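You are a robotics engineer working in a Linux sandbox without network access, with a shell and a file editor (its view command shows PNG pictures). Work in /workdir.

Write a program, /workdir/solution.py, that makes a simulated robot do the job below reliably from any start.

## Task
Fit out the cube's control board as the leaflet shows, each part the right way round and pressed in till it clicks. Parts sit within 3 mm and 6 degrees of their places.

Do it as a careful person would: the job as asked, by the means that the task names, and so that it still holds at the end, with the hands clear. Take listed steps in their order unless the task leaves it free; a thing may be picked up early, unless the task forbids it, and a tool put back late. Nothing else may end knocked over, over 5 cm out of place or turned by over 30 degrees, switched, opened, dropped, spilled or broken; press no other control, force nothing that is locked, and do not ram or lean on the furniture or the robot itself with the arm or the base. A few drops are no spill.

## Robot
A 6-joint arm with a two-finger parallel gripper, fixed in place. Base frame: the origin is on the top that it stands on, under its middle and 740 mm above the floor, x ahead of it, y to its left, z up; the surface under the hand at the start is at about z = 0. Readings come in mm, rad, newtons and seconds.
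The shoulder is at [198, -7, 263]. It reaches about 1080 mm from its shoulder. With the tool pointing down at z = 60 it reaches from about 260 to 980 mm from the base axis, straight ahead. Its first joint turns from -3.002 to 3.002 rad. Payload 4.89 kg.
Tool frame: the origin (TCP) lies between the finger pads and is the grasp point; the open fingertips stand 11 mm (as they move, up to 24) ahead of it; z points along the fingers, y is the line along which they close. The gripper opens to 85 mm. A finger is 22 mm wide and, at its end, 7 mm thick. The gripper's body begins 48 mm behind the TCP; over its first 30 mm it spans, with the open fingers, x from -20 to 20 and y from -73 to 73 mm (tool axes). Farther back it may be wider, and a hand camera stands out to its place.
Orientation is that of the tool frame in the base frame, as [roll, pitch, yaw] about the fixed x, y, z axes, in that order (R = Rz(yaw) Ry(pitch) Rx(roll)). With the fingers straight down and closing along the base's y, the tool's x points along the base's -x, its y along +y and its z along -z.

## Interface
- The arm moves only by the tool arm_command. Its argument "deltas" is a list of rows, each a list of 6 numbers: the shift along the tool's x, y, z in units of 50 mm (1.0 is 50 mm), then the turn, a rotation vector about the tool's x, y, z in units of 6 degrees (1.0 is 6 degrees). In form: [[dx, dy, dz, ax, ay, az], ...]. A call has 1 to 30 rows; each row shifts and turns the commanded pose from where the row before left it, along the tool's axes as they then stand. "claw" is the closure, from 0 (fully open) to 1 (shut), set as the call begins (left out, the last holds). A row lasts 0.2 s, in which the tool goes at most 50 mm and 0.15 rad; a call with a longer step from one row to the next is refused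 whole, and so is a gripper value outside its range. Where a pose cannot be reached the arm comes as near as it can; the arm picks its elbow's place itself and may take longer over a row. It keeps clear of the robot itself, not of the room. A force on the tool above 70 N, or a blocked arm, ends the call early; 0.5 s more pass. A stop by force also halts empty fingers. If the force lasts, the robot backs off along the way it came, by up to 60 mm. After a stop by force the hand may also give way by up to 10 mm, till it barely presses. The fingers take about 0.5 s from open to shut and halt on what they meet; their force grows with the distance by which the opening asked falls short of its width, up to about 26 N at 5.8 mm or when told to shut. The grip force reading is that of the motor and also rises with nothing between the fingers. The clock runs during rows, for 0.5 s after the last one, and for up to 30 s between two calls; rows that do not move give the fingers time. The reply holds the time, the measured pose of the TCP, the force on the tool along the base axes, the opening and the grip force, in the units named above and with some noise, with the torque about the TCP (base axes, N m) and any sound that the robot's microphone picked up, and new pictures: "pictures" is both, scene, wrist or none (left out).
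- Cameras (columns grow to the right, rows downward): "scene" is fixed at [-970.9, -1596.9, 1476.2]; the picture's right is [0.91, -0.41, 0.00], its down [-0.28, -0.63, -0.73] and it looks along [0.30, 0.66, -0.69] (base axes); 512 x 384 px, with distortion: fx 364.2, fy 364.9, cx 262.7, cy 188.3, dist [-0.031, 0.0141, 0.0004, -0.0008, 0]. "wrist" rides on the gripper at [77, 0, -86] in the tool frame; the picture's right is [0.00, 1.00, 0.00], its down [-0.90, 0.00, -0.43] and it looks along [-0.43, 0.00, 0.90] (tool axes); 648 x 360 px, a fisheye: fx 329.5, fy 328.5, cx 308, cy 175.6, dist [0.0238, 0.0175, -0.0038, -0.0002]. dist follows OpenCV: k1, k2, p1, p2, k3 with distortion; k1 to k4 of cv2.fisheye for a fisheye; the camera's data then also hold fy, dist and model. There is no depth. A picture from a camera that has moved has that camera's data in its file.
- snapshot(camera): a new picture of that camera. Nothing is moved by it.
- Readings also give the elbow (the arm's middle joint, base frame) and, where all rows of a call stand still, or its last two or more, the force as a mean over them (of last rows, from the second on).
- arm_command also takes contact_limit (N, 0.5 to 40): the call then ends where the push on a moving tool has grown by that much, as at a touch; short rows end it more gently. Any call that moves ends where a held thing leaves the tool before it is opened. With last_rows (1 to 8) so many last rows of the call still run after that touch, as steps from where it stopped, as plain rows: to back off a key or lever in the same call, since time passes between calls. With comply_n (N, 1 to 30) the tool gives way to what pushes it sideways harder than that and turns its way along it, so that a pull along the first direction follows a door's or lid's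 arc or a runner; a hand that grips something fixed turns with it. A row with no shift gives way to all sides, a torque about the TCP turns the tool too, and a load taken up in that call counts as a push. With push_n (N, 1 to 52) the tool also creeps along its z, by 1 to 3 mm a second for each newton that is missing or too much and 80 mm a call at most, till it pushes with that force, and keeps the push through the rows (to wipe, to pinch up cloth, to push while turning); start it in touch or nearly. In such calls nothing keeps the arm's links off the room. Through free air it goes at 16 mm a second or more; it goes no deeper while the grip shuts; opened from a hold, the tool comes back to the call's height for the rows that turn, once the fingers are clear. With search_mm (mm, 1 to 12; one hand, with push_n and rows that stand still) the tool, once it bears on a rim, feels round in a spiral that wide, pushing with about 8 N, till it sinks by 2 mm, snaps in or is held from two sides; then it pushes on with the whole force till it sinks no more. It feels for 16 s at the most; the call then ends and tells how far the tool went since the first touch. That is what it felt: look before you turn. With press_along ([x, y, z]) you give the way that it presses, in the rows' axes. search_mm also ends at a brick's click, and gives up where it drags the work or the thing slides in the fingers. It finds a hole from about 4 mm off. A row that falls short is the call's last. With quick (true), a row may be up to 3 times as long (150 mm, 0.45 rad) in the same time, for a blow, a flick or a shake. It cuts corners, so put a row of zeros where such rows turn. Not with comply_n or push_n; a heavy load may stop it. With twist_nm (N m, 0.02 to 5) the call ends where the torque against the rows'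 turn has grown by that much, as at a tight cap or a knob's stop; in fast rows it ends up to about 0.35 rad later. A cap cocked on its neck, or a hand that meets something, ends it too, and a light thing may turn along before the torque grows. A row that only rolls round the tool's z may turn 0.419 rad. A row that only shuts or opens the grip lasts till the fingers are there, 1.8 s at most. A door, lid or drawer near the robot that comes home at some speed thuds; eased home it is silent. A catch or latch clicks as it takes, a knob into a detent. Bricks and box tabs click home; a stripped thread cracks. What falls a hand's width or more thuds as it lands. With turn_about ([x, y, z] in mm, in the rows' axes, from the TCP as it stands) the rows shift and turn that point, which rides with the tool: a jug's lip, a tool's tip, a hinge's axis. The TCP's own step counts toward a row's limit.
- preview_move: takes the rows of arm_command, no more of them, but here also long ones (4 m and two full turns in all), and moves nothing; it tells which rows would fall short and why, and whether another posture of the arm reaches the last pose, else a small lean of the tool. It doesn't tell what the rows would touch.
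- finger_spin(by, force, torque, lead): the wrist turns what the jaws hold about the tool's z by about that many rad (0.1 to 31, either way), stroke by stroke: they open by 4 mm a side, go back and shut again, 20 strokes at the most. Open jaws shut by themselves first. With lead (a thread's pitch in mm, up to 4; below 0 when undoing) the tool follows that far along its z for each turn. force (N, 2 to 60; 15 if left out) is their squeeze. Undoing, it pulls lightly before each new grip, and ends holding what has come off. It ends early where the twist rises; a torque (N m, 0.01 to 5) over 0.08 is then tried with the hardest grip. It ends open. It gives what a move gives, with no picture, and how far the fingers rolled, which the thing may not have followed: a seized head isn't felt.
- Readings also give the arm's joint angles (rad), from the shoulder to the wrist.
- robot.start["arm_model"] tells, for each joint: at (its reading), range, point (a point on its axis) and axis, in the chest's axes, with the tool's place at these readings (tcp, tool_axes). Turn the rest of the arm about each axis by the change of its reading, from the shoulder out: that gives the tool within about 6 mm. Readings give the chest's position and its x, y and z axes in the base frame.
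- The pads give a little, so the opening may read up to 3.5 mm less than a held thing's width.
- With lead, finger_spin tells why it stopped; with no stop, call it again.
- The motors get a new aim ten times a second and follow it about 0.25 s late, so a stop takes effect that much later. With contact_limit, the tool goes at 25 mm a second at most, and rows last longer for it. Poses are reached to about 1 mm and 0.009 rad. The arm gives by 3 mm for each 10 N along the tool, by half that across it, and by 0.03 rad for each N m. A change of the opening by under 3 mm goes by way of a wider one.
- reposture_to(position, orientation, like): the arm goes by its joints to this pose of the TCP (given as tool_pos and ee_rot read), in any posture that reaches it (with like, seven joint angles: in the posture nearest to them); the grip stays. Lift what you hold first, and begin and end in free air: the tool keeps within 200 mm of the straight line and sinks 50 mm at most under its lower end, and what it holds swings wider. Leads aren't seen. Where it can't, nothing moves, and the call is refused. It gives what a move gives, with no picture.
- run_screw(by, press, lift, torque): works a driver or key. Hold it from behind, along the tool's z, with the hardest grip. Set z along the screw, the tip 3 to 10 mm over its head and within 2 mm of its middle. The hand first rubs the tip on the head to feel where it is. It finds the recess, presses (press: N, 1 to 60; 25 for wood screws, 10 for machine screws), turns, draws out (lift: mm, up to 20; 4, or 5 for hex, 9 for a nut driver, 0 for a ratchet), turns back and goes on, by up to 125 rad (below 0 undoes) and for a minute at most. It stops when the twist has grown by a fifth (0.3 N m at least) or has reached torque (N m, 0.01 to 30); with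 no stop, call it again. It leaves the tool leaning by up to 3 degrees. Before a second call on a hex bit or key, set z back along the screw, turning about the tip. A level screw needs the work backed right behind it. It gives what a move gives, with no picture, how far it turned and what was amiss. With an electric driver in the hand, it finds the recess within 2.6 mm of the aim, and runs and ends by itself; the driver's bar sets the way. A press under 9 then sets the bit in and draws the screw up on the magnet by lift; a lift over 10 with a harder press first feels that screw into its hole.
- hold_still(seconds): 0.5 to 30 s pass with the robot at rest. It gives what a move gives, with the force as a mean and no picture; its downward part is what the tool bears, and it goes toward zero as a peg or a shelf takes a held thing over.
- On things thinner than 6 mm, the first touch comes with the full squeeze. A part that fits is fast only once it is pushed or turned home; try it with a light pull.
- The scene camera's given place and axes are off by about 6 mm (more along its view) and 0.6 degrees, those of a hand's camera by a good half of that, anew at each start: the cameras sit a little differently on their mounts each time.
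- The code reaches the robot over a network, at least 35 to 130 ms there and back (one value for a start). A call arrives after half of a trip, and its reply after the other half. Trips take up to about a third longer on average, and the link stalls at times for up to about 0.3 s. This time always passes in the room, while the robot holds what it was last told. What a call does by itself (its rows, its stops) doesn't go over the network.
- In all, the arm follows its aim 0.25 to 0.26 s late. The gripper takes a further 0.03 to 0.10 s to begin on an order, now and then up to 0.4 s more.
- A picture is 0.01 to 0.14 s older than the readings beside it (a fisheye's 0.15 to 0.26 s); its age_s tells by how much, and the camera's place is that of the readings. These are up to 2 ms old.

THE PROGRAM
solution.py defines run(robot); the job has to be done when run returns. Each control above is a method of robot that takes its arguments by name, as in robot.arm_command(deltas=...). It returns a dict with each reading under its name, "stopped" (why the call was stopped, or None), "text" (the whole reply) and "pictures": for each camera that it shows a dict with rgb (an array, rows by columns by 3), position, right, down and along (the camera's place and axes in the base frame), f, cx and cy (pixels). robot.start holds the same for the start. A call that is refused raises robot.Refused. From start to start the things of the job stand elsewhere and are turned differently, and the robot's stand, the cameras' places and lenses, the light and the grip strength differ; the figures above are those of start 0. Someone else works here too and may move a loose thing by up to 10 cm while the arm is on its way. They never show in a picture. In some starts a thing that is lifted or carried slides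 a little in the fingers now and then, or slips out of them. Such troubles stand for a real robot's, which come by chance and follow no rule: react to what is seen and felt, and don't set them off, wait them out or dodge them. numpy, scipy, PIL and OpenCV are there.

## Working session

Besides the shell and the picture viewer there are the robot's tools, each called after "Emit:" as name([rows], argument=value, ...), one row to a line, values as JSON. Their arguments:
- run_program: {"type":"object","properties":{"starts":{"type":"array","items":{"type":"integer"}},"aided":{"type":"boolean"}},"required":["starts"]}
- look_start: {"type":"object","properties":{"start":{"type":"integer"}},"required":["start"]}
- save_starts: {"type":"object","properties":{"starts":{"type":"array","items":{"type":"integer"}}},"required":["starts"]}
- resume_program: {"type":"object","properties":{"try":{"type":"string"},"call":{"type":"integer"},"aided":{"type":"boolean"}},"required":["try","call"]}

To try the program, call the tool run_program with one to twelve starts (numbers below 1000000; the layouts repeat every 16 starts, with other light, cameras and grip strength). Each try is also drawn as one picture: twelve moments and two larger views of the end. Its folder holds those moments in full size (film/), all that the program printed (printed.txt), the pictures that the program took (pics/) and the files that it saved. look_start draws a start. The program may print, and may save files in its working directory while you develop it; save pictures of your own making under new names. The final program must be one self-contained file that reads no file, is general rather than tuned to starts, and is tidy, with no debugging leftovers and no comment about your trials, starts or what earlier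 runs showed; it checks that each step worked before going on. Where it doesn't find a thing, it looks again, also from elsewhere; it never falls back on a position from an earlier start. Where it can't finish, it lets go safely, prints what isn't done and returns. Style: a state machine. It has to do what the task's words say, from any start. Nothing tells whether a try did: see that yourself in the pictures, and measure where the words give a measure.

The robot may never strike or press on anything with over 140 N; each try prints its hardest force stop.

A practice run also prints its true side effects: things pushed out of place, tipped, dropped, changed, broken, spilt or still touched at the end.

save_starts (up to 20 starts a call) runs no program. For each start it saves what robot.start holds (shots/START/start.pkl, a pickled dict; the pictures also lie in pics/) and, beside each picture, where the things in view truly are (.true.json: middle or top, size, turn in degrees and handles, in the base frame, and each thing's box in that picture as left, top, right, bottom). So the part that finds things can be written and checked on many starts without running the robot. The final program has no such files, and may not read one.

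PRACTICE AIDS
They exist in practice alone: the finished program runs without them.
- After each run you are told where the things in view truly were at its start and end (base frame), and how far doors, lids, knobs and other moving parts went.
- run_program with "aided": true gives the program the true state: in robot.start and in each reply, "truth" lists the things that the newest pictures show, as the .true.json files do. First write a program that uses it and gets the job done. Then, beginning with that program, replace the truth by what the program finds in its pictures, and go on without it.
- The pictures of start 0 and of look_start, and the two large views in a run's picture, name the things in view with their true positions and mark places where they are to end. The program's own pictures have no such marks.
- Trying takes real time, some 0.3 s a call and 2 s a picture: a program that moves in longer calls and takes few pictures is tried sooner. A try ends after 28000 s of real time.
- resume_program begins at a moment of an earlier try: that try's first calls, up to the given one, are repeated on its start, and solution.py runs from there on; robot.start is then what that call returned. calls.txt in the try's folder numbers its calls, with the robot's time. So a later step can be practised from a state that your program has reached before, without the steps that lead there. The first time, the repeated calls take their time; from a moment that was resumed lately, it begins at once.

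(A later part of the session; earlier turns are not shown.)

```bash
cd /workdir && cat src/60_room.py src/20_things.py
```

```text
# ------------------------------------------------------------------------------- keeping clear

CLEAR_HEIGHT, ABOVE_LEAFLET = 52., 290.
TIGHT, ROOMY = 7., 24.  # the least and the wanted room between the arm and itself, the leaflet or the wall
FLIPS = (1, -1)
Access = namedtuple('Access', 'cost tool flip opening way')  # way: shifts of the tool, from free air down to none
NO_ACCESS = Access(np.inf, None, None, None, None)


def hand_directions(leans, step):
    """Tool orientations all round the vertical, upright and leaning to all sides."""
    tilts = [np.eye(4)] + [turned('z', side) @ turned('x', lean) @ turned('z', -side) for lean in leans for side in range(0, 360, 45)]
    return np.array([tilt @ turned('z', yaw) @ POINTING_DOWN for tilt in tilts for yaw in range(0, 360, step)])


class Room:
    """The free space in a scene, and the ways through it for an arm that now has these joint angles."""

    def __init__(self, scene, joints, without=None, tight=TIGHT):
        self.scene, self.joints, self.tight = scene, joints, tight
        self.floor = ABOVE_LEAFLET if scene.leaflet is None else CLEAR_HEIGHT
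        self.things = [thing for thing in scene.things(without) if thing[0] not in (BOARD, LEAFLET)]
        if scene.board is not None:
            self.things += [(Shape(*BOARD.solids[:2]), scene.board, 0)]
            self.things += [(place.kind.socket, scene.socket_pose(place), 0) for place in PLACES]
        self.middles = np.reshape([apply(pose, shape.middle) for shape, pose, _ in self.things], (-1, 3))
        self.radii = np.array([shape.radius + doubt for shape, _, doubt in self.things])

    def arm_gaps(self, joints, hand):
        """For each posture, the least room to the robot itself, the table, the leaflet and the wall."""
        centres, hand = link_centres(joints), apply_each(tool_pose(joints), hand)
        points, radii = np.hstack([centres, hand]), np.r_[LINK_RADII, np.zeros(hand.shape[1])]
        gaps = TABLE_SIZE[1] / 2 - 10 - apply(inverse(self.scene.table), points)[..., 1]
        if self.scene.leaflet is not None:
            gaps = np.minimum(gaps, LEAFLET.gaps(apply(inverse(self.scene.leaflet), points)) - 3)
        return np.min([self_gaps(joints, hand), (gaps - radii).min(1), (centres[..., 2] - LINK_RADII).min(1) - 25], 0)

    def things_gap(self, points, radii, reach=5.):
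        """The least room between balls and the things on the table, as far as it is less than reach."""
        low = points[:, 2] - radii < CLEAR_HEIGHT
        points, radii, least = points[low], radii[low], reach
        near = cdist(self.middles, points) < self.radii[:, None] + radii + reach
        for index in np.flatnonzero(near.any(1)):
            (shape, pose, doubt), these = self.things[index], near[index]
            least = min(least, (shape.gaps(apply(inverse(pose), points[these])) - radii[these]).min() - doubt)
        return least

    def pose_costs(self, tools, flip, opening, slack=0.):
        """How awkward each tool pose is for the arm; infinite where it can't be taken."""
        joints, costs = joints_for(tools, flip), np.full(tools.shape[:-2], np.inf)
        usable = within_range(joints)
        if usable.any():
            joints = joints[usable]
            gaps = slack + np.concatenate([self.arm_gaps(joints[i:i + 200], hand_outline(opening)) for i in range(0, len(joints), 200)])
            spare = np.minimum(joints - JOINT_LOW, JOINT_HIGH - joints).min(1)
            costs[usable] = (np.where(gaps < self.tight, np.inf, (np.maximum(ROOMY - gaps, 0) / 6) ** 2) + np.maximum(1 - spare / .08, 0)
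                             + (lean_of(tools[usable]) / 42) ** 2 + .3 * (flip < 0) + (flip * self.joints[4] < 0))
        return costs

    def access(self, tool, flip, width, plays, level, load=None, straight=3.):
        """How the hand gets to a pose by a thing of this width that rests on this level, opened by one of plays."""
        points, radii = hand_balls(width)
        points = apply(tool, points)
        if (points[:, 2] - radii).min() < -.3:
            return NO_ACCESS
        free = abs(points[:, 2] - level - 1) > 1.4
        shut_gap, options = self.things_gap(points[free], radii[free]), []
        for play in plays if shut_gap > 1 else ():
            points, radii = hand_balls(min(width + play, 85))
            points = apply(tool, points)
            free = abs(points[:, 2] - level - 1) > 1.4
            gap = min(shut_gap, self.things_gap(points[free], radii[free]))
            if gap > 1:
                options.append(((1.6 / gap) ** 2 + .6 * (plays[0] / play - 1), min(width + play, 85)))
            if gap == shut_gap:
                break
        if not options:
            return NO_ACCESS
        cost, opening = min(options)
        points, radii = hand_balls(opening)
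        if load is not None:
            points, radii = np.vstack([points, load]), np.r_[radii, np.zeros(len(load))]
        rise, first = max(CLEAR_HEIGHT - level, 12) * UP, straight * UP
        aside = unit((.2 * unit(tool[:3, 3]) - tool[:3, 2]) * (1, 1, 0))
        for out in (0, 45, 100):
            way = [rise + out * aside, first + out * aside, first, 0 * UP] if out else [rise, first, 0 * UP]
            tools = np.array([shifted(*shift) @ tool for a, b in zip(way, way[1:]) for shift in np.linspace(a, b, 4)])
            awkward = self.pose_costs(tools, flip, opening).max()
            if awkward < np.inf and (not out or min(self.things_gap(apply(pose, points), radii) for pose in tools[1:-4]) > .8):
                return Access(cost + awkward + out / 50, tool, flip, opening, way)
        return NO_ACCESS

    def stretch(self, start, end, hand):
        """The tool poses of a direct move between two postures, or None if it isn't free."""
        count = int(max(length(np.subtract(*tool_pose([start, end])[:, :3, 3])) / 40, abs(end - start).sum() / .14)) + 2
        postures = np.linspace(start, end, count)
        options = [postures]
        if start[4] * end[4] > 0:
            tools = tool_pose(postures)
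            tools[:, :3, 3] = np.linspace(tools[0, :3, 3], tools[-1, :3, 3], count)
            level = joints_for(tools, np.sign(start[4]))
            if within_range(level[1:-1]).all() and abs(np.diff(level, axis=0)).max() < .25:
                options.insert(0, level)
        elif not np.allclose(np.delete(start, 4), np.delete(end, 4)):
            return None
        for postures in options:
            tools, gaps = tool_pose(postures), self.arm_gaps(postures, hand)
            heights = apply_each(tools, hand)[..., 2].min(1)
            if gaps.min() > min(ROOMY, gaps[0], gaps[-1]) - 1 and heights.min() > min(self.floor, heights[0], heights[-1]) - 4:
                return list(tools)

    def stopovers(self, start, goal):
        """Postures to go by: above both ends, nearer to the open table, and those where the wrist can bend over."""
        hub = (SHOULDER + 480 * unit((apply(self.scene.table, (0, -100, 0)) - SHOULDER) * (1, 1, 0))) * (1, 1, 0)
        for joints in (start, goal):
            tool, flip = tool_pose(joints), np.sign(joints[4])
            for share, rise in ((0, 20), (0, 70), (0, 150), (0, 290), (.3, 15), (.4, 110), (1, 50), (1, 260)):
                pose = shifted(*share * (hub - tool[:3, 3]) * (1, 1, 0) + rise * UP) @ tool
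                yield joints_for(pose, flip)
                yield np.r_[joints_for(shifted(*pose[:3, 3]) @ POINTING_DOWN, flip)[:5], joints[5]]
            if start[4] * goal[4] < 0:
                for swing in (0, -.4, .4):
                    base = joints_for(shifted(*hub) @ POINTING_DOWN, 1)[0] + swing
                    yield np.array([base, 0, 1.9, 1.9 - np.pi / 2, .5 * flip, (start[5] + goal[5]) / 2])

    def elbow_room(self, points):
        """How far points on the table are from the things, the leaflet, the robot's stand and the table's edge."""
        scene = self.scene
        edge = (TABLE_SIZE / 2 - abs(apply(inverse(scene.table), points)[..., :2])).min(-1)
        tall = np.minimum(STAND.gaps(points + 70 * UP), LEAFLET.gaps(apply(inverse(scene.leaflet), points)))
        return np.min([edge / 2, tall / 2] + [shape.gaps(apply(inverse(pose), points)) for shape, pose, _ in self.things], 0)

    def clutter_between(self, places):
        """For each two places, how much of the straight way between them doesn't lead over bare table."""
        cells = square(self.scene.table[:3, 3], 750, 10, 5)
        cluttered, ways = self.elbow_room(cells) < 22, np.linspace(places[:, None], places, 40)
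        column, row, _ = np.moveaxis(np.clip((ways - cells[0, 0]) / 10 + .5, 0, len(cells) - 1).astype(int), -1, 0)
        return cluttered[row, column].mean(0) * length(places[:, None] - places)

    def bypasses(self, joints):
        """Postures like this one over the bare table round it."""
        tool = tool_pose(joints)
        tools = np.array([shifted(*far * turned('z', side)[:3, 0]) @ tool for far in (70, 130, 230) for side in range(0, 360, 30)])
        return joints_for(tools[self.elbow_room(tools[:, :3, 3] * (1, 1, 0)) > 25], np.sign(joints[4]))

    def route(self, goal, hand, laden=False):
        """The tool poses of the shortest free way to a posture, or None. A load is kept over bare table where that can be."""
        stops = [*self.stopovers(self.joints, goal), *(self.bypasses(goal) if laden else ())]
        stops = np.array([joints for joints in stops if within_range(joints)] + [goal])
        stops = stops[(self.arm_gaps(stops, hand) > ROOMY - 6) & (apply_each(tool_pose(stops), hand)[..., 2].min(1) > self.floor - 3)]
        nodes = np.vstack([self.joints, goal, stops])
        places, ways = tool_pose(nodes)[:, :3, 3], {}
        efforts = cdist(nodes, nodes, 'cityblock') + cdist(places, places) / 300 + .1 + (self.clutter_between(places) / 30 if laden else 0)
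        queue = [(0, 0, 0, 0)]
        while queue and 1 not in ways:
            _, spent, node, before = heapq.heappop(queue)
            tools = None if node in ways else self.stretch(nodes[before], nodes[node], hand)
            if tools:
                ways[node] = ways[before] + tools[1:] if node else []
                for other in set(range(len(nodes))) - set(ways):
                    total = spent + efforts[node, other]
                    heapq.heappush(queue, (total + min(efforts[other] + efforts[1]), total, other, node))
        return ways.get(1)

    def route_to_best(self, tools, costs, hand):
        """The way to the cheapest of these tool poses that can be reached, or None."""
        costs = np.where(apply_each(tools, hand)[..., 2].min(1) < self.floor, np.inf, costs)
        tools, costs = tools[costs < np.inf], costs[costs < np.inf]
        joints = np.vstack([joints_for(tools, flip) for flip in FLIPS])
        costs = np.concatenate([costs + self.pose_costs(tools, flip, 85, -8) for flip in FLIPS])
        costs += np.nan_to_num(abs(joints - self.joints).sum(1)) / 8
        for index in np.argsort(costs)[:6]:
            route = self.route(joints[index], hand) if costs[index] < np.inf else None
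            if route:
                return route

    def close_views(self, point, radius, distance, earlier=()):
        """Tool poses that show what is round a point from a slant, with costs; best from other sides than earlier."""
        sight = turned('y', -30)[:3, 2]
        tools = np.vstack([shifted(*point) @ hand_directions((20, 40, 60), 20) @ shifted(*-CAMERA[:3, 3] - far * distance * sight)
                           for far in (1, 1.25, 1.6)])
        lines = (tools @ CAMERA)[:, :3, 3] - point
        ways = lines / length(lines)[:, None]
        costs = 4 * (length(lines) / distance - 1) + ((np.degrees(np.arcsin(ways[:, 2])) - 56) / 20) ** 2
        for picture in earlier:
            costs += 3 * np.exp(-(length(ways - unit(picture.eye - point)) / .5) ** 2)
        shares = np.linspace(.1, .9, 12)
        passed = point + lines[:, None] * shares[:, None]
        hidden = np.minimum(STAND.gaps(passed), LEAFLET.gaps(apply(inverse(self.scene.leaflet), passed))) / (radius * (1 - shares) + 3)
        return tools, np.where((hidden.min(1) < .1) | (ways[:, 2] < .45), np.inf, costs + 8 * np.maximum(1 - hidden.min(1), 0))


# -------------------------------------------------------------------------------- the job's things
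# Every part's frame has its origin under its plug and, once the part is seated, the board's axes:
# x to the right and y upward in the leaflet's view from above.

TABLE_SIZE = np.array([1200., 800.])
BOARD_TOP, HOLDER_TOP = 16.6, 10.


def shell(paint, width, depth, x=0., y=0., keyed=False, height=8.):
    """The socket for a plug of this width and depth; a keyed one has a gap in its wall at +y."""
    wall, inner = 1.6, width + .8
    far_wall = [(inner / 2 - 2, side * (inner / 4 + 1)) for side in (-1, 1)] if keyed else [(inner, 0)]
    return ([box(paint, wall, depth + 4, 0, height, x + side * (inner + wall) / 2, y) for side in (-1, 1)]
            + [box(paint, size, wall, 0, height, x + at, y + depth / 2 + 1.2) for size, at in far_wall]
            + [box(paint, inner, wall, 0, height, x, y - depth / 2 - 1.2), box('black', inner, depth + .8, 0, .1, x, y)])


class Kind:
    """A sort of part. body is the solid that the fingers hold, crown the point that is pressed."""

    def __init__(self, name, body, others, socket, places, crown, seat=0., symmetry=1, top_heavy=False, stiff=False):
        self.name, self.body, self.places, self.seat = name, body, places, seat
        self.top_heavy, self.stiff = top_heavy, stiff
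        self.turns = [turned('z', 360 * i / symmetry) for i in range(symmetry)]
        self.shape, self.socket, self.crown = Shape(body, *others), Shape(*socket), np.array(crown, float)
        self.points = np.vstack([surface_points(solid, 6) for solid in self.shape.solids])
        self.travel = self.socket.high[:, 2].max() - seat

    def resting(self, tilt):
        """The pose in which the part, tilted like this, rests on z = 0 with its middle over the origin."""
        x, y, _ = apply(tilt, self.shape.middle)
        return shifted(-x, -y, -apply(tilt, self.shape.corners)[..., 2].min()) @ tilt

    def rests(self):
        """The ways in which the part can lie: the faces of its hull that have its middle over them."""
        points = self.shape.corners.reshape(-1, 3)
        weight = (self.shape.middle + self.shape.corners[0].mean(0)) / 2
        rests = []
        for *normal, offset in sorted(ConvexHull(points).equations.tolist(), key=lambda plane: -np.dot(plane, (*weight, 1))):
            tilt = turned('x', np.degrees(np.arccos(-normal[2]))) @ turned('z', np.degrees(np.arctan2(-normal[0], 1e-9 - normal[1])))
            face = cv2.convexHull(apply(tilt, points[points @ normal + offset > -.15])[:, :2].astype(F32))
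            known = any((rest @ turn)[2, :3] @ normal < -.985 for rest in rests for turn in self.turns)
            if not known and cv2.pointPolygonTest(face, apply(tilt, weight)[:2].tolist(), True) > 1:
                rests.append(self.resting(tilt))
        return rests


def module(name, paint, size, half_pitch, lengths, fittings, places, crown, crosswise=False):
    """A small circuit board on a long and a short header."""
    headers = [(5, n, side * half_pitch, 0) for n, side in zip(lengths, (-1, 1))]
    if crosswise:
        headers = [(depth, width, 0, -x) for width, depth, x, _ in headers]
    feet = [box('black', width - .4, depth - .4, 0, 9.5, x, y) for width, depth, x, y in headers]
    sockets = [solid for header in headers for solid in shell('black', *header)]
    return Kind(name, box(paint, *size, 9.5, 11.05), feet + fittings, sockets, places, crown, stiff=True)


def capacitor(diameter, top, y):
    return [rod('black', diameter, 11, top - .1, 0, y), rod('steel', diameter, top - .1, top, 0, y)]


def terminal_block(name, paint, poles, places):
    others = [box(paint, 5 * poles - .3, 6.7, 0, 9.4), box(paint, 3, 1.8, 1, 9.4, 0, 4.25)]
    for x in 5 * (np.arange(poles) - (poles - 1) / 2):
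        others += [rod('steel', 3.6, 23.9, 23.91, x, -2), box('black', 3.2, .01, 11.8, 16.8, x, -7.9)]
    return Kind(name, box(paint, 5 * poles + 1.9, 13.8, 9.4, 23.9, 0, -1), others,
                shell('white', 5 * poles, 7, keyed=True), places, (0, 0, 24))


def row(y):
    return [(x, y) for x in (-122, -76, -30)]


KINDS = (  # in the order of the leaflet's steps
    module('processor', 'charcoal', (31.6, 58), 11, (48, 36),
           [box('steel', 16, 22, 11, 14.3, 0, 11.8), box('steel', 9, 8, 11, 14.2, 0, -25), box('black', 8, 8, 11, 12.3, 0, -9)],
           [(72, -14)], (0, 0, 14.3)),
    module('gyro', 'purple', (25.8, 25.7), 8, (18, 10),
           [box('black', 8.2, 8.2, 11, 13.3, 0, -1.9), box('white', 5.6, 2, 11, 11.1, 0, 7.3), box('white', 2.6, 2.6, 11, 11.1, 0, 9.6)],
           [(22, -54)], (0, 0, 13.5)),
    module('regulator', 'green', (27.8, 45.7), 9, (36, 24),
           [box('charcoal', 12.2, 12.2, 11, 18.2), *capacitor(7.6, 22.2, 15), *capacitor(7.6, 22.2, -15)],
           [(22, 12)], (0, 0, 18.2)),
    module('display', 'white', (37.8, 37.9), 13.5, (28, 16),
           [box('charcoal', 35, 23.6, 11, 15, 0, 4.2), box('orange', 12, 9, 11, 11.3, 0, -12)],
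           [(119, -48)], (0, 0, 15), crosswise=True),
    module('radio', 'blue', (25.8, 39.8), 8, (26, 16), [box('steel', 11, 17.9, 11, 14.4, 0, -4)], [(121, 46)], (0, 0, 14.4)),
    module('driver', 'red', (27.8, 35.8), 9, (28, 18),
           [box('fins', 12.9, 18.4, 11, 13.2, 0, -5.2), *capacitor(6.2, 20, 11.4)]
           + [box('fins', 1.15, 18.4, 13.2, 25, 2.93 * i, -5.2) for i in range(-2, 3)], row(-8), (0, 0, 25)),
    Kind('fuse', box('yellow', 18.4, 3.9, 8.3, 18.5), [box('yellow', 18.8, 5.3, 18.5, 21), box('steel', 14.5, 1.5, 0, 8.3)],
         shell('white', 14.8, 1.5), row(36), (0, 0, 21), symmetry=2, top_heavy=True),
    terminal_block('green block', 'lime', 3, row(68)),
    Kind('relay', box('teal', 19.7, 15.5, 9.4, 26), [box('black', 13.8, 10.2, 0, 9.4), box('black', 3, 1.8, 1, 9.4, 0, 6)],
         shell('white', 14.3, 10.5, keyed=True), [(72, 62)], (0, 0, 26)),
    terminal_block('orange block', 'orange', 2, [(22, 68)]),
    Kind('knob', rod('grey', 18.2, .01, 15.8), [rod('black', 6.5, 0, .01)],
         [box('steel', 13.8, 13.8, 0, 6.8), rod('steel', 8.5, 6.8, 9.4), rod('steel', 5, 9.4, 21)],
         row(-58), (0, 0, 16), seat=10.4, symmetry=12),
)
PROCESSOR, GYRO, REGULATOR, DISPLAY, RADIO, DRIVER, FUSE, GREEN_BLOCK, RELAY, ORANGE_BLOCK, KNOB = KINDS


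def moved(solid, x, y, z):
    return solid._replace(low=np.add(solid.low, (x, y, z)), high=np.add(solid.high, (x, y, z)))


BOARD = Shape(box('green', 290, 170, 15, BOARD_TOP), box('grey', 304, 184, 0, 5),
              *[moved(solid, *place, BOARD_TOP) for kind in KINDS for place in kind.places for solid in kind.socket.solids])
POCKETS = ([(FUSE, x, -45) for x in (-42, 0, 42)] + [(GREEN_BLOCK, x, 0) for x in (-42, 0, 42)]
           + [(ORANGE_BLOCK, -42, 45), (RELAY, 42, 45)])
HOLDER = Shape(box('tray', 128, 136, 0, HOLDER_TOP),
               *[moved(solid, x, y, 9)._replace(paint='tray') for kind, x, y in POCKETS for solid in kind.socket.solids[:-1]])
LEAFLET = Shape(box('white', 420, 160, 0, 325, 0, 80))  # the panel and the space under it, from its front edge
LEAFLET_LEAN = turned('x', -35)
```

Emit:
run_program(starts=[2,3,7,8,9,11,12,13,14,15,4,10], aided=true)

```text
start 2: the program ran to its end; ended at 1706 s after 480 calls; force stops 0; side effects: none; picture: runs/016_start2/film.png
truly, at the start (base frame, mm): control board middle [540.0, -262.0, 19.0], turned 45.0 degrees; black processor module middle [548.0, 51.0, 7.0], turned 76.0 degrees; green regulator module middle [328.0, 44.0, 11.0], turned -119.0 degrees; purple gyro module middle [432.0, 216.0, 7.0], turned -24.0 degrees; blue radio module middle [474.0, 297.0, 7.0], turned -21.0 degrees; white display module middle [247.0, -5.0, 8.0], turned -54.0 degrees; red driver module middle [410.0, 4.0, 13.0], turned 177.0 degrees; red driver module middle [331.0, -102.0, 13.0], turned -2.0 degrees; red driver module middle [392.0, -129.0, 13.0], turned 153.0 degrees; yellow fuse middle [911.0, -220.0, 2.0], turned -29.0 degrees; yellow fuse middle [596.0, -518.0, 2.0], turned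 -20.0 degrees; green terminal block middle [883.0, -251.0, 12.0], turned 97.0 degrees; green terminal block middle [888.0, -386.0, 7.0], turned -158.0 degrees; green terminal block middle [731.0, -215.0, 7.0], turned -77.0 degrees; orange terminal block middle [619.0, 16.0, 7.0], turned -162.0 degrees; teal relay middle [824.0, -219.0, 13.0], turned 50.0 degrees
truly, at the end (base frame, mm): control board middle [540.0, -262.0, 19.0], turned 45.0 degrees; black processor module middle [601.0, -221.0, 25.0], turned 45.0 degrees; green regulator module middle [547.0, -238.0, 28.0], turned 45.0 degrees; purple gyro module middle [593.0, -285.0, 23.0], turned 45.0 degrees; blue radio module middle [593.0, -144.0, 24.0], turned 45.0 degrees; white display module middle [658.0, -212.0, 24.0], turned 44.0 degrees; red driver module middle [459.0, -353.0, 29.0], turned 44.0 degrees; red driver module middle [524.0, -289.0, 29.0], turned 45.0 degrees; red driver module middle [491.0, -321.0, 29.0], turned 44.0 degrees; yellow fuse middle [493.0, -258.0, 27.0], turned 45.0 degrees; yellow fuse middle [460.0, -290.0, 27.0], turned 43.0 degrees; green terminal block middle [460.0, -273.0, 24.0], turned 99.0 degrees; green terminal block middle [438.0, -268.0, 29.0], turned 45.0 degrees; orange terminal block middle [508.0, -199.0, 29.0], turned 43.0 degrees; teal relay middle [547.0, -167.0, 30.0], turned 45.0 degrees; grey knob middle [559.0, -324.0, 35.0], turned -9.0 degrees
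open [13] real 1872 calls 481 t 1705.8 cpu 268

start 3: the program ran to its end; ended at 211 s after 55 calls; force stops 0; side effects: none; picture: runs/016_start3/film.png
truly, at the start (base frame, mm): control board middle [270.0, -250.0, 19.0], turned 180.0 degrees; black processor module middle [563.0, -466.0, 7.0], turned 168.0 degrees; green regulator module middle [553.0, -273.0, 11.0], turned 45.0 degrees; purple gyro module middle [216.0, -94.0, 7.0], turned 91.0 degrees; blue radio module middle [667.0, -137.0, 7.0], turned 61.0 degrees; white display module middle [685.0, -348.0, 8.0], turned 139.0 degrees; red driver module middle [518.0, -390.0, 13.0], turned -122.0 degrees; red driver module middle [364.0, -72.0, 13.0], turned -111.0 degrees; red driver module middle [508.0, -143.0, 13.0], turned -172.0 degrees; yellow fuse middle [248.0, -45.0, 2.0], turned -24.0 degrees; yellow fuse middle [307.0, -88.0, 2.0], turned -154.0 degrees; green terminal block middle [328.0, -373.0, 12.0], turned -104.0 degrees; green terminal block middle [176.0, -29.0, 7.0], turned -141.0 degrees; green terminal block middle [21.0, -259.0, 22.0], turned 114.0 degrees; orange terminal block middle [58.0, -388.0, 7.0], turned 19.0 degrees; teal relay middle [201.0, -376.0, 13.0], turned 107.0 degrees
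truly, at the end (base frame, mm): control board middle [270.0, -250.0, 19.0], turned 180.0 degrees; black processor module middle [198.0, -236.0, 24.0], turned 179.0 degrees; green regulator module middle [248.0, -262.0, 28.0], turned -180.0 degrees; purple gyro module middle [248.0, -196.0, 23.0], turned -180.0 degrees; blue radio module middle [667.0, -137.0, 7.0], turned 61.0 degrees; white display module middle [685.0, -348.0, 8.0], turned 139.0 degrees; red driver module middle [518.0, -390.0, 13.0], turned -122.0 degrees; red driver module middle [364.0, -72.0, 13.0], turned -111.0 degrees; red driver module middle [508.0, -143.0, 13.0], turned -172.0 degrees; green terminal block middle [328.0, -373.0, 12.0], turned -104.0 degrees
round(p.cost, 1), 'flip', p.pick.flip, 'lean', lean_of(p.pick.tool).round(), lean_of(p.drop.tool).round(), 'w', p.grasp.width, 'h', p.grasp.height, 'open', p.pick.opening, p.drop.opening, 'way', len(p.pick.way), len(p.drop.way))
                                                                                                     ^^^^^^^^^^^
AttributeError: 'NoneType' object has no attribute 'flip'

open [3, 4, 5, 6, 7, 8, 9, 10, 11, 12, 13, 14, 15, 16, 17, 18] real 351 calls 56 t 211.1 cpu 53

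start 7: the program ran to its end; ended at 616 s after 183 calls; force stops 3, the hardest at 70 N; side effects: none; picture: runs/016_start7/film.png
truly, at the start (base frame, mm): control board middle [473.0, 86.0, 19.0], turned 139.0 degrees; black processor module middle [535.0, 297.0, 7.0], turned 20.0 degrees; green regulator module middle [602.0, 255.0, 11.0], turned 31.0 degrees; purple gyro module middle [845.0, 347.0, 7.0], turned 58.0 degrees; blue radio module middle [692.0, 159.0, 7.0], turned -163.0 degrees; white display module middle [645.0, 208.0, 8.0], turned 41.0 degrees; red driver module middle [854.0, 214.0, 13.0], turned 113.0 degrees; red driver module middle [741.0, 254.0, 13.0], turned -118.0 degrees; red driver module middle [741.0, 337.0, 13.0], turned -52.0 degrees; yellow fuse middle [227.0, 101.0, 2.0], turned -32.0 degrees; yellow fuse middle [409.0, -53.0, 2.0], turned 103.0 degrees; yellow fuse middle [390.0, -298.0, 2.0], turned 154.0 degrees; green terminal block middle [377.0, -139.0, 12.0], turned 55.0 degrees; green terminal block middle [178.0, -173.0, 7.0], turned 127.0 degrees; green terminal block middle [491.0, -113.0, 7.0], turned 116.0 degrees; orange terminal block middle [441.0, -211.0, 7.0], turned 161.0 degrees
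truly, at the end (base frame, mm): control board middle [472.0, 86.0, 19.0], turned 139.0 degrees; black processor module middle [428.0, 145.0, 25.0], turned 138.0 degrees; green regulator module middle [448.0, 92.0, 28.0], turned 139.0 degrees; blue radio module middle [351.0, 132.0, 24.0], turned 138.0 degrees; white display module middle [415.0, 201.0, 24.0], turned 138.0 degrees; red driver module middle [534.0, 42.0, 29.0], turned 139.0 degrees; red driver module middle [500.0, 72.0, 29.0], turned 139.0 degrees; red driver module middle [569.0, 12.0, 29.0], turned 139.0 degrees; yellow fuse middle [260.0, 131.0, 2.0], turned -22.0 degrees; yellow fuse middle [540.0, -21.0, 27.0], turned 137.0 degrees; yellow fuse middle [505.0, 9.0, 27.0], turned 137.0 degrees; green terminal block middle [377.0, -139.0, 12.0], turned 55.0 degrees; green terminal block middle [178.0, -173.0, 7.0], turned 127.0 degrees; orange terminal block middle [441.0, -211.0, 7.0], turned 161.0 degrees; teal relay middle [430.0, -145.0, 13.0], turned -51.0 degrees; grey knob middle [251.0, 173.0, 8.0], turned 102.0 degrees
round(p.cost, 1), 'flip', p.pick.flip, 'lean', lean_of(p.pick.tool).round(), lean_of(p.drop.tool).round(), 'w', p.grasp.width, 'h', p.grasp.height, 'open', p.pick.opening, p.drop.opening, 'way', len(p.pick.way), len(p.drop.way))
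                                                                                                     ^^^^^^^^^^^
AttributeError: 'NoneType' object has no attribute 'flip'

open [10, 11, 12, 13, 14, 15, 16, 17, 18] real 802 calls 184 t 615.5 cpu 106

start 8: the program ran to its end; ended at 1081 s after 311 calls; force stops 1, the hardest at 70 N; side effects: none; picture: runs/016_start8/film.png
truly, at the start (base frame, mm): control board middle [398.0, -177.0, 19.0], turned 107.0 degrees; black processor module middle [796.0, -95.0, 7.0], turned -96.0 degrees; green regulator module middle [648.0, -277.0, 11.0], turned -119.0 degrees; purple gyro module middle [615.0, -370.0, 7.0], turned 142.0 degrees; blue radio module middle [688.0, -532.0, 7.0], turned 129.0 degrees; white display module middle [721.0, -335.0, 8.0], turned 28.0 degrees; red driver module middle [689.0, -415.0, 13.0], turned -89.0 degrees; red driver module middle [559.0, -391.0, 13.0], turned -75.0 degrees; red driver module middle [796.0, -358.0, 13.0], turned -65.0 degrees; yellow fuse middle [167.0, -531.0, 2.0], turned -140.0 degrees; yellow fuse middle [226.0, -257.0, 2.0], turned -112.0 degrees; green terminal block middle [201.0, -396.0, 12.0], turned -89.0 degrees; green terminal block middle [181.0, -373.0, 7.0], turned -21.0 degrees; green terminal block middle [77.0, -379.0, 7.0], turned 109.0 degrees; orange terminal block middle [100.0, -420.0, 7.0], turned -85.0 degrees; teal relay middle [125.0, -287.0, 23.0], turned -10.0 degrees
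truly, at the end (base frame, mm): control board middle [397.0, -177.0, 19.0], turned 107.0 degrees; black processor module middle [389.0, -104.0, 24.0], turned 107.0 degrees; green regulator module middle [379.0, -159.0, 28.0], turned 108.0 degrees; purple gyro module middle [442.0, -140.0, 23.0], turned 107.0 degrees; blue radio module middle [317.0, -75.0, 24.0], turned 107.0 degrees; white display module middle [408.0, -49.0, 24.0], turned 107.0 degrees; red driver module middle [413.0, -203.0, 29.0], turned 107.0 degrees; red driver module middle [440.0, -291.0, 29.0], turned 107.0 degrees; red driver module middle [427.0, -247.0, 29.0], turned 107.0 degrees; yellow fuse middle [371.0, -216.0, 27.0], turned 108.0 degrees; yellow fuse middle [398.0, -304.0, 27.0], turned 109.0 degrees; yellow fuse middle [385.0, -260.0, 27.0], turned 106.0 degrees; green terminal block middle [355.0, -269.0, 29.0], turned 108.0 degrees; green terminal block middle [369.0, -313.0, 29.0], turned 108.0 degrees; green terminal block middle [342.0, -225.0, 29.0], turned 108.0 degrees; orange terminal block middle [326.0, -176.0, 29.0], turned 106.0 degrees
open [] real 1379 calls 312 t 1080.9 cpu 231

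start 9: the program ran to its end; ended at 88 s after 13 calls; force stops 0; side effects: none; picture: runs/016_start9/film.png
truly, at the start (base frame, mm): control board middle [478.0, -43.0, 19.0], turned -41.0 degrees; black processor module middle [201.0, -23.0, 7.0], turned -117.0 degrees; green regulator module middle [333.0, -153.0, 11.0], turned -153.0 degrees; purple gyro module middle [307.0, 119.0, 7.0], turned -91.0 degrees; blue radio module middle [303.0, 326.0, 7.0], turned 79.0 degrees; white display module middle [253.0, -92.0, 8.0], turned -33.0 degrees; red driver module middle [176.0, 156.0, 13.0], turned 148.0 degrees; red driver module middle [312.0, 243.0, 13.0], turned 89.0 degrees; red driver module middle [221.0, 237.0, 13.0], turned -48.0 degrees; yellow fuse middle [713.0, -191.0, 2.0], turned 162.0 degrees; yellow fuse middle [842.0, -239.0, 2.0], turned 96.0 degrees; yellow fuse middle [629.0, -223.0, 12.0], turned 148.0 degrees; green terminal block middle [648.0, -134.0, 12.0], turned -164.0 degrees; green terminal block middle [525.0, -340.0, 12.0], turned -53.0 degrees; green terminal block middle [706.0, -105.0, 7.0], turned 39.0 degrees; orange terminal block middle [594.0, -170.0, 7.0], turned -101.0 degrees
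truly, at the end (base frame, mm): control board middle [478.0, -43.0, 19.0], turned -41.0 degrees; black processor module middle [201.0, -23.0, 7.0], turned -117.0 degrees; green regulator module middle [333.0, -153.0, 11.0], turned -153.0 degrees; purple gyro module middle [307.0, 119.0, 7.0], turned -91.0 degrees; blue radio module middle [303.0, 326.0, 7.0], turned 79.0 degrees; white display module middle [253.0, -92.0, 8.0], turned -33.0 degrees; red driver module middle [176.0, 156.0, 13.0], turned 148.0 degrees; red driver module middle [312.0, 243.0, 13.0], turned 89.0 degrees; red driver module middle [221.0, 237.0, 13.0], turned -48.0 degrees; teal relay middle [561.0, -381.0, 13.0], turned -47.0 degrees; leaflet middle [664.0, 126.0, 133.0], turned -45.0 degrees
round(p.cost, 1), 'flip', p.pick.flip, 'lean', lean_of(p.pick.tool).round(), lean_of(p.drop.tool).round(), 'w', p.grasp.width, 'h', p.grasp.height, 'open', p.pick.opening, p.drop.opening, 'way', len(p.pick.way), len(p.drop.way))
                                                                                                     ^^^^^^^^^^^
AttributeError: 'NoneType' object has no attribute 'flip'

open [0, 1, 2, 3, 4, 5, 6, 7, 8, 9, 10, 11, 12, 13, 14, 15, 16, 17, 18] real 209 calls 14 t 88.0 cpu 41

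start 11: the program ran to its end; ended at 1502 s after 445 calls; force stops 0; side effects: none; picture: runs/016_start11/film.png
truly, at the start (base frame, mm): control board middle [499.0, -197.0, 19.0], turned -94.0 degrees; black processor module middle [292.0, -2.0, 7.0], turned -41.0 degrees; green regulator module middle [354.0, -40.0, 11.0], turned -41.0 degrees; purple gyro module middle [302.0, 187.0, 7.0], turned 166.0 degrees; blue radio module middle [278.0, 251.0, 7.0], turned -88.0 degrees; white display module middle [451.0, 102.0, 8.0], turned -102.0 degrees; red driver module middle [386.0, 53.0, 13.0], turned 25.0 degrees; red driver module middle [542.0, 243.0, 13.0], turned -44.0 degrees; red driver module middle [417.0, 159.0, 13.0], turned 64.0 degrees; yellow fuse middle [816.0, -260.0, 2.0], turned 2.0 degrees; yellow fuse middle [772.0, -233.0, 2.0], turned 97.0 degrees; green terminal block middle [948.0, -314.0, 7.0], turned -144.0 degrees; green terminal block middle [926.0, -196.0, 7.0], turned 64.0 degrees; orange terminal block middle [596.0, -416.0, 7.0], turned 135.0 degrees; teal relay middle [698.0, -460.0, 13.0], turned -58.0 degrees; grey knob middle [853.0, -210.0, 8.0], turned 128.0 degrees
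truly, at the end (base frame, mm): control board middle [499.0, -196.0, 19.0], turned -93.0 degrees; black processor module middle [481.0, -267.0, 24.0], turned -93.0 degrees; green regulator module middle [510.0, -219.0, 28.0], turned -93.0 degrees; purple gyro module middle [444.0, -215.0, 25.0], turned -93.0 degrees; blue radio module middle [538.0, -319.0, 24.0], turned -93.0 degrees; white display module middle [445.0, -313.0, 24.0], turned -93.0 degrees; red driver module middle [497.0, -74.0, 29.0], turned -93.0 degrees; red driver module middle [495.0, -120.0, 29.0], turned -93.0 degrees; yellow fuse middle [536.0, -168.0, 27.0], turned 86.0 degrees; yellow fuse middle [541.0, -76.0, 27.0], turned -94.0 degrees; yellow fuse middle [539.0, -122.0, 27.0], turned -92.0 degrees; orange terminal block middle [565.0, -222.0, 29.0], turned -93.0 degrees; teal relay middle [557.0, -271.0, 29.0], turned -93.0 degrees; grey knob middle [445.0, -117.0, 35.0], turned 1.0 degrees; grey knob middle [442.0, -163.0, 35.0], turned 63.0 degrees; grey knob middle [447.0, -71.0, 35.0], turned 41.0 degrees
open [7] real 1834 calls 446 t 1502.3 cpu 261

start 12: the program ran to its end; ended at 1100 s after 343 calls; force stops 0; side effects: none; picture: runs/016_start12/film.png
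truly, at the start (base frame, mm): control board middle [540.0, -118.0, 19.0], turned -46.0 degrees; black processor module middle [323.0, 51.0, 7.0], turned 147.0 degrees; green regulator module middle [287.0, -100.0, 11.0], turned -101.0 degrees; purple gyro module middle [363.0, 123.0, 7.0], turned 105.0 degrees; blue radio module middle [445.0, 118.0, 7.0], turned 22.0 degrees; white display module middle [459.0, -284.0, 8.0], turned -42.0 degrees; red driver module middle [536.0, 272.0, 13.0], turned -89.0 degrees; red driver module middle [442.0, 246.0, 13.0], turned 15.0 degrees; red driver module middle [331.0, 168.0, 13.0], turned -11.0 degrees; yellow fuse middle [873.0, -343.0, 2.0], turned -92.0 degrees; yellow fuse middle [903.0, -311.0, 2.0], turned -22.0 degrees; yellow fuse middle [413.0, -231.0, 2.0], turned -151.0 degrees; green terminal block middle [555.0, -357.0, 12.0], turned 138.0 degrees; green terminal block middle [866.0, -180.0, 7.0], turned -126.0 degrees; green terminal block middle [750.0, -221.0, 7.0], turned 74.0 degrees; orange terminal block middle [528.0, -401.0, 7.0], turned -2.0 degrees
truly, at the end (base frame, mm): control board middle [539.0, -118.0, 19.0], turned -46.0 degrees; black processor module middle [579.0, -180.0, 24.0], turned -46.0 degrees; green regulator module middle [563.0, -126.0, 28.0], turned -46.0 degrees; purple gyro module middle [515.0, -172.0, 23.0], turned -46.0 degrees; blue radio module middle [656.0, -173.0, 24.0], turned -46.0 degrees; white display module middle [587.0, -237.0, 24.0], turned -46.0 degrees; red driver module middle [512.0, -102.0, 29.0], turned -46.0 degrees; red driver module middle [480.0, -69.0, 29.0], turned -47.0 degrees; red driver module middle [448.0, -36.0, 29.0], turned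 -46.0 degrees; yellow fuse middle [544.0, -72.0, 27.0], turned 136.0 degrees; yellow fuse middle [512.0, -39.0, 27.0], turned 137.0 degrees; yellow fuse middle [480.0, -6.0, 27.0], turned 135.0 degrees; green terminal block middle [566.0, -50.0, 29.0], turned -46.0 degrees; green terminal block middle [502.0, 16.0, 29.0], turned -46.0 degrees; green terminal block middle [534.0, -17.0, 29.0], turned -46.0 degrees; orange terminal block middle [602.0, -88.0, 29.0], turned -46.0 degrees
open [] real 1349 calls 344 t 1099.9 cpu 176

start 13: the program ran to its end; ended at 755 s after 241 calls; force stops 0; side effects: none; picture: runs/016_start13/film.png
truly, at the start (base frame, mm): control board middle [521.0, -94.0, 19.0], turned -48.0 degrees; black processor module middle [476.0, 213.0, 7.0], turned -159.0 degrees; green regulator module middle [432.0, -243.0, 11.0], turned 171.0 degrees; purple gyro module middle [548.0, 178.0, 7.0], turned -84.0 degrees; blue radio module middle [379.0, 148.0, 7.0], turned 156.0 degrees; white display module middle [415.0, 269.0, 8.0], turned -49.0 degrees; red driver module middle [369.0, -198.0, 13.0], turned 136.0 degrees; red driver module middle [520.0, 284.0, 13.0], turned 63.0 degrees; red driver module middle [271.0, 200.0, 13.0], turned -171.0 degrees; yellow fuse middle [523.0, -292.0, 2.0], turned 40.0 degrees; yellow fuse middle [664.0, -219.0, 2.0], turned -68.0 degrees; green terminal block middle [619.0, -298.0, 12.0], turned -4.0 degrees; green terminal block middle [609.0, -385.0, 7.0], turned 19.0 degrees; grey knob middle [493.0, -259.0, 8.0], turned -34.0 degrees; grey knob middle [793.0, -409.0, 8.0], turned -18.0 degrees; grey knob middle [911.0, -395.0, 8.0], turned -25.0 degrees
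truly, at the end (base frame, mm): control board middle [520.0, -94.0, 19.0], turned -47.0 degrees; black processor module middle [559.0, -157.0, 24.0], turned -47.0 degrees; green regulator module middle [544.0, -102.0, 28.0], turned -47.0 degrees; white display module middle [565.0, -215.0, 24.0], turned -48.0 degrees; green terminal block middle [972.0, -200.0, 7.0], turned 87.0 degrees; orange terminal block middle [890.0, -221.0, 7.0], turned -41.0 degrees; teal relay middle [884.0, -309.0, 13.0], turned 53.0 degrees; grey knob middle [793.0, -409.0, 8.0], turned -18.0 degrees; connector holder middle [716.0, -341.0, 9.0], turned -45.0 degrees; leaflet middle [739.0, -3.0, 133.0], turned -46.0 degrees
round(p.cost, 1), 'flip', p.pick.flip, 'lean', lean_of(p.pick.tool).round(), lean_of(p.drop.tool).round(), 'w', p.grasp.width, 'h', p.grasp.height, 'open', p.pick.opening, p.drop.opening, 'way', len(p.pick.way), len(p.drop.way))
                                                                                                     ^^^^^^^^^^^
AttributeError: 'NoneType' object has no attribute 'flip'

open [13, 14, 15, 16, 17, 18] real 1036 calls 242 t 755.3 cpu 133

start 14: the program ran to its end; ended at 725 s after 186 calls; force stops 0; side effects: none; picture: runs/016_start14/film.png
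truly, at the start (base frame, mm): control board middle [300.0, -480.0, 19.0], turned -90.0 degrees; black processor module middle [225.0, -194.0, 7.0], turned -100.0 degrees; green regulator module middle [147.0, -504.0, 11.0], turned 7.0 degrees; purple gyro module middle [167.0, -332.0, 7.0], turned 31.0 degrees; blue radio module middle [501.0, -122.0, 7.0], turned -61.0 degrees; white display module middle [260.0, -29.0, 8.0], turned -156.0 degrees; red driver module middle [320.0, -202.0, 13.0], turned -25.0 degrees; red driver module middle [520.0, -178.0, 13.0], turned 76.0 degrees; red driver module middle [394.0, -272.0, 13.0], turned 97.0 degrees; yellow fuse middle [141.0, -413.0, 2.0], turned 149.0 degrees; yellow fuse middle [391.0, -827.0, 2.0], turned 0.0 degrees; yellow fuse middle [143.0, -666.0, 2.0], turned -135.0 degrees; green terminal block middle [376.0, -687.0, 12.0], turned 24.0 degrees; green terminal block middle [377.0, -886.0, 7.0], turned -42.0 degrees; green terminal block middle [225.0, -844.0, 7.0], turned 85.0 degrees; orange terminal block middle [466.0, -880.0, 7.0], turned 54.0 degrees
truly, at the end (base frame, mm): control board middle [300.0, -480.0, 19.0], turned -90.0 degrees; black processor module middle [286.0, -552.0, 24.0], turned -91.0 degrees; green regulator module middle [80.0, -520.0, 11.0], turned 5.0 degrees; purple gyro module middle [246.0, -502.0, 24.0], turned -90.0 degrees; blue radio module middle [346.0, -601.0, 25.0], turned -90.0 degrees; white display module middle [260.0, -29.0, 8.0], turned -156.0 degrees; red driver module middle [292.0, -450.0, 29.0], turned -90.0 degrees; red driver module middle [292.0, -404.0, 29.0], turned -90.0 degrees; red driver module middle [292.0, -358.0, 29.0], turned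 -90.0 degrees; yellow fuse middle [191.0, -425.0, 2.0], turned 178.0 degrees; green terminal block middle [376.0, -687.0, 12.0], turned 24.0 degrees; green terminal block middle [377.0, -886.0, 7.0], turned -42.0 degrees; green terminal block middle [225.0, -844.0, 7.0], turned 85.0 degrees; teal relay middle [94.0, -746.0, 13.0], turned 17.0 degrees; grey knob middle [171.0, -578.0, 8.0], turned 135.0 degrees; grey knob middle [423.0, -721.0, 8.0], turned -111.0 degrees
round(p.cost, 1), 'flip', p.pick.flip, 'lean', lean_of(p.pick.tool).round(), lean_of(p.drop.tool).round(), 'w', p.grasp.width, 'h', p.grasp.height, 'open', p.pick.opening, p.drop.opening, 'way', len(p.pick.way), len(p.drop.way))
                                                                                                     ^^^^^^^^^^^
AttributeError: 'NoneType' object has no attribute 'flip'

open [2, 3, 10, 11, 12, 13, 14, 15, 16, 17, 18] real 1329 calls 187 t 724.5 cpu 413

start 15: the program ran to its end; ended at 118 s after 17 calls; force stops 0; side effects: none; picture: runs/016_start15/film.png
truly, at the start (base frame, mm): control board middle [250.0, -430.0, 19.0], turned -90.0 degrees; black processor module middle [84.0, -240.0, 7.0], turned 158.0 degrees; green regulator module middle [175.0, -173.0, 11.0], turned -102.0 degrees; purple gyro module middle [312.0, 13.0, 7.0], turned 61.0 degrees; blue radio module middle [372.0, -218.0, 7.0], turned 15.0 degrees; white display module middle [318.0, -111.0, 8.0], turned -94.0 degrees; red driver module middle [460.0, -144.0, 13.0], turned 48.0 degrees; red driver module middle [374.0, -340.0, 13.0], turned 16.0 degrees; red driver module middle [447.0, -74.0, 13.0], turned -16.0 degrees; green terminal block middle [363.0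, -659.0, 12.0], turned -147.0 degrees; green terminal block middle [475.0, -744.0, 7.0], turned 146.0 degrees; teal relay middle [383.0, -594.0, 13.0], turned 88.0 degrees; grey knob middle [374.0, -503.0, 8.0], turned 13.0 degrees; leaflet middle [509.0, -424.0, 133.0], turned -91.0 degrees
truly, at the end (base frame, mm): control board middle [250.0, -430.0, 19.0], turned -90.0 degrees; black processor module middle [84.0, -240.0, 7.0], turned 158.0 degrees; green regulator module middle [175.0, -173.0, 11.0], turned -102.0 degrees; blue radio module middle [372.0, -218.0, 7.0], turned 15.0 degrees; white display module middle [318.0, -111.0, 8.0], turned -94.0 degrees; red driver module middle [460.0, -144.0, 13.0], turned 48.0 degrees; red driver module middle [374.0, -340.0, 13.0], turned 16.0 degrees; red driver module middle [447.0, -74.0, 13.0], turned -16.0 degrees; green terminal block middle [475.0, -744.0, 7.0], turned 146.0 degrees; teal relay middle [383.0, -594.0, 13.0], turned 88.0 degrees; leaflet middle [509.0, -424.0, 133.0], turned -91.0 degrees
round(p.cost, 1), 'flip', p.pick.flip, 'lean', lean_of(p.pick.tool).round(), lean_of(p.drop.tool).round(), 'w', p.grasp.width, 'h', p.grasp.height, 'open', p.pick.opening, p.drop.opening, 'way', len(p.pick.way), len(p.drop.way))
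                                                                                                     ^^^^^^^^^^^
AttributeError: 'NoneType' object has no attribute 'flip'

open [0, 1, 2, 3, 4, 5, 6, 7, 8, 9, 10, 11, 12, 13, 14, 15, 16, 17, 18] real 285 calls 18 t 118.1 cpu 61

start 4: the program ran to its end; ended at 1791 s after 410 calls; force stops 0; side effects: none; picture: runs/016_start4/film.png
truly, at the start (base frame, mm): control board middle [480.0, 300.0, 19.0], turned 0.0 degrees; black processor module middle [271.0, 322.0, 7.0], turned -13.0 degrees; green regulator module middle [215.0, 230.0, 11.0], turned 168.0 degrees; purple gyro module middle [197.0, 419.0, 7.0], turned -36.0 degrees; blue radio module middle [73.0, 360.0, 7.0], turned 89.0 degrees; white display module middle [53.0, 423.0, 8.0], turned 38.0 degrees; red driver module middle [69.0, 244.0, 13.0], turned 115.0 degrees; red driver module middle [274.0, 206.0, 13.0], turned -147.0 degrees; red driver module middle [465.0, 120.0, 13.0], turned 163.0 degrees; yellow fuse middle [515.0, 427.0, 2.0], turned -123.0 degrees; yellow fuse middle [543.0, 123.0, 2.0], turned 21.0 degrees; yellow fuse middle [747.0, 319.0, 12.0], turned 10.0 degrees; green terminal block middle [704.0, 73.0, 12.0], turned 51.0 degrees; green terminal block middle [760.0, 92.0, 12.0], turned -138.0 degrees; green terminal block middle [789.0, 206.0, 7.0], turned -67.0 degrees; orange terminal block middle [486.0, 62.0, 7.0], turned -60.0 degrees
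truly, at the end (base frame, mm): control board middle [479.0, 300.0, 19.0], turned 0.0 degrees; black processor module middle [552.0, 286.0, 25.0], turned 0.0 degrees; green regulator module middle [539.0, 238.0, 28.0], turned -137.0 degrees; purple gyro module middle [501.0, 246.0, 23.0], turned 0.0 degrees; blue radio module middle [600.0, 347.0, 24.0], turned 0.0 degrees; white display module middle [599.0, 252.0, 24.0], turned 0.0 degrees; red driver module middle [391.0, 344.0, 31.0], turned 0.0 degrees; red driver module middle [403.0, 292.0, 29.0], turned 0.0 degrees; red driver module middle [357.0, 292.0, 29.0], turned 0.0 degrees; yellow fuse middle [357.0, 336.0, 27.0], turned 179.0 degrees; yellow fuse middle [318.0, 305.0, 2.0], turned -173.0 degrees; yellow fuse middle [349.0, 321.0, 19.0], turned 91.0 degrees; green terminal block middle [789.0, 206.0, 7.0], turned -67.0 degrees; orange terminal block middle [486.0, 62.0, 7.0], turned -60.0 degrees; teal relay middle [857.0, 334.0, 13.0], turned 12.0 degrees; leaflet middle [480.0, 559.0, 133.0], turned 0.0 degrees
round(p.cost, 1), 'flip', p.pick.flip, 'lean', lean_of(p.pick.tool).round(), lean_of(p.drop.tool).round(), 'w', p.grasp.width, 'h', p.grasp.height, 'open', p.pick.opening, p.drop.opening, 'way', len(p.pick.way), len(p.drop.way))
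                                                                                                     ^^^^^^^^^^^
AttributeError: 'NoneType' object has no attribute 'flip'

open [2, 7, 9, 10, 11, 12, 13, 14, 15, 16, 17, 18] real 1971 calls 411 t 1790.8 cpu 443

start 10: the program ran to its end; ended at 908 s after 201 calls; force stops 0; side effects: none; picture: runs/016_start10/film.png
truly, at the start (base frame, mm): control board middle [330.0, -394.0, 19.0], turned -88.0 degrees; black processor module middle [231.0, -152.0, 7.0], turned -86.0 degrees; green regulator module middle [384.0, -164.0, 11.0], turned -124.0 degrees; blue radio module middle [430.0, 69.0, 7.0], turned -60.0 degrees; white display module middle [399.0, -94.0, 8.0], turned 118.0 degrees; red driver module middle [368.0, 3.0, 13.0], turned -165.0 degrees; red driver module middle [339.0, 63.0, 13.0], turned 8.0 degrees; red driver module middle [94.0, -407.0, 13.0], turned 42.0 degrees; yellow fuse middle [409.0, -777.0, 2.0], turned -106.0 degrees; yellow fuse middle [395.0, -584.0, 2.0], turned -55.0 degrees; green terminal block middle [73.0, -684.0, 12.0], turned -52.0 degrees; green terminal block middle [94.0, -741.0, 7.0], turned 52.0 degrees; green terminal block middle [182.0, -611.0, 7.0], turned 74.0 degrees; teal relay middle [294.0, -803.0, 13.0], turned 59.0 degrees; grey knob middle [373.0, -641.0, 8.0], turned 22.0 degrees
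truly, at the end (base frame, mm): control board middle [330.0, -394.0, 19.0], turned -88.0 degrees; black processor module middle [319.0, -467.0, 24.0], turned -88.0 degrees; green regulator module middle [353.0, -507.0, 27.0], turned 162.0 degrees; purple gyro module middle [278.0, -418.0, 23.0], turned -88.0 degrees; blue radio module middle [359.0, -564.0, 9.0], turned 136.0 degrees; white display module middle [286.0, -515.0, 24.0], turned -88.0 degrees; red driver module middle [339.0, 63.0, 13.0], turned 8.0 degrees; red driver module middle [94.0, -407.0, 13.0], turned 42.0 degrees; yellow fuse middle [172.0, -522.0, 2.0], turned 42.0 degrees; yellow fuse middle [409.0, -777.0, 2.0], turned -106.0 degrees; yellow fuse middle [395.0, -584.0, 2.0], turned -55.0 degrees; green terminal block middle [73.0, -684.0, 12.0], turned -52.0 degrees; green terminal block middle [94.0, -741.0, 7.0], turned 52.0 degrees; green terminal block middle [182.0, -611.0, 7.0], turned 74.0 degrees; orange terminal block middle [478.0, -699.0, 7.0], turned 179.0 degrees; teal relay middle [294.0, -803.0, 13.0], turned 59.0 degrees
round(p.cost, 1), 'flip', p.pick.flip, 'lean', lean_of(p.pick.tool).round(), lean_of(p.drop.tool).round(), 'w', p.grasp.width, 'h', p.grasp.height, 'open', p.pick.opening, p.drop.opening, 'way', len(p.pick.way), len(p.drop.way))
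                                                                                                     ^^^^^^^^^^^
AttributeError: 'NoneType' object has no attribute 'flip'

open [2, 4, 5, 6, 7, 8, 9, 10, 11, 12, 13, 14, 15, 16, 17, 18] real 1167 calls 202 t 907.7 cpu 242
```

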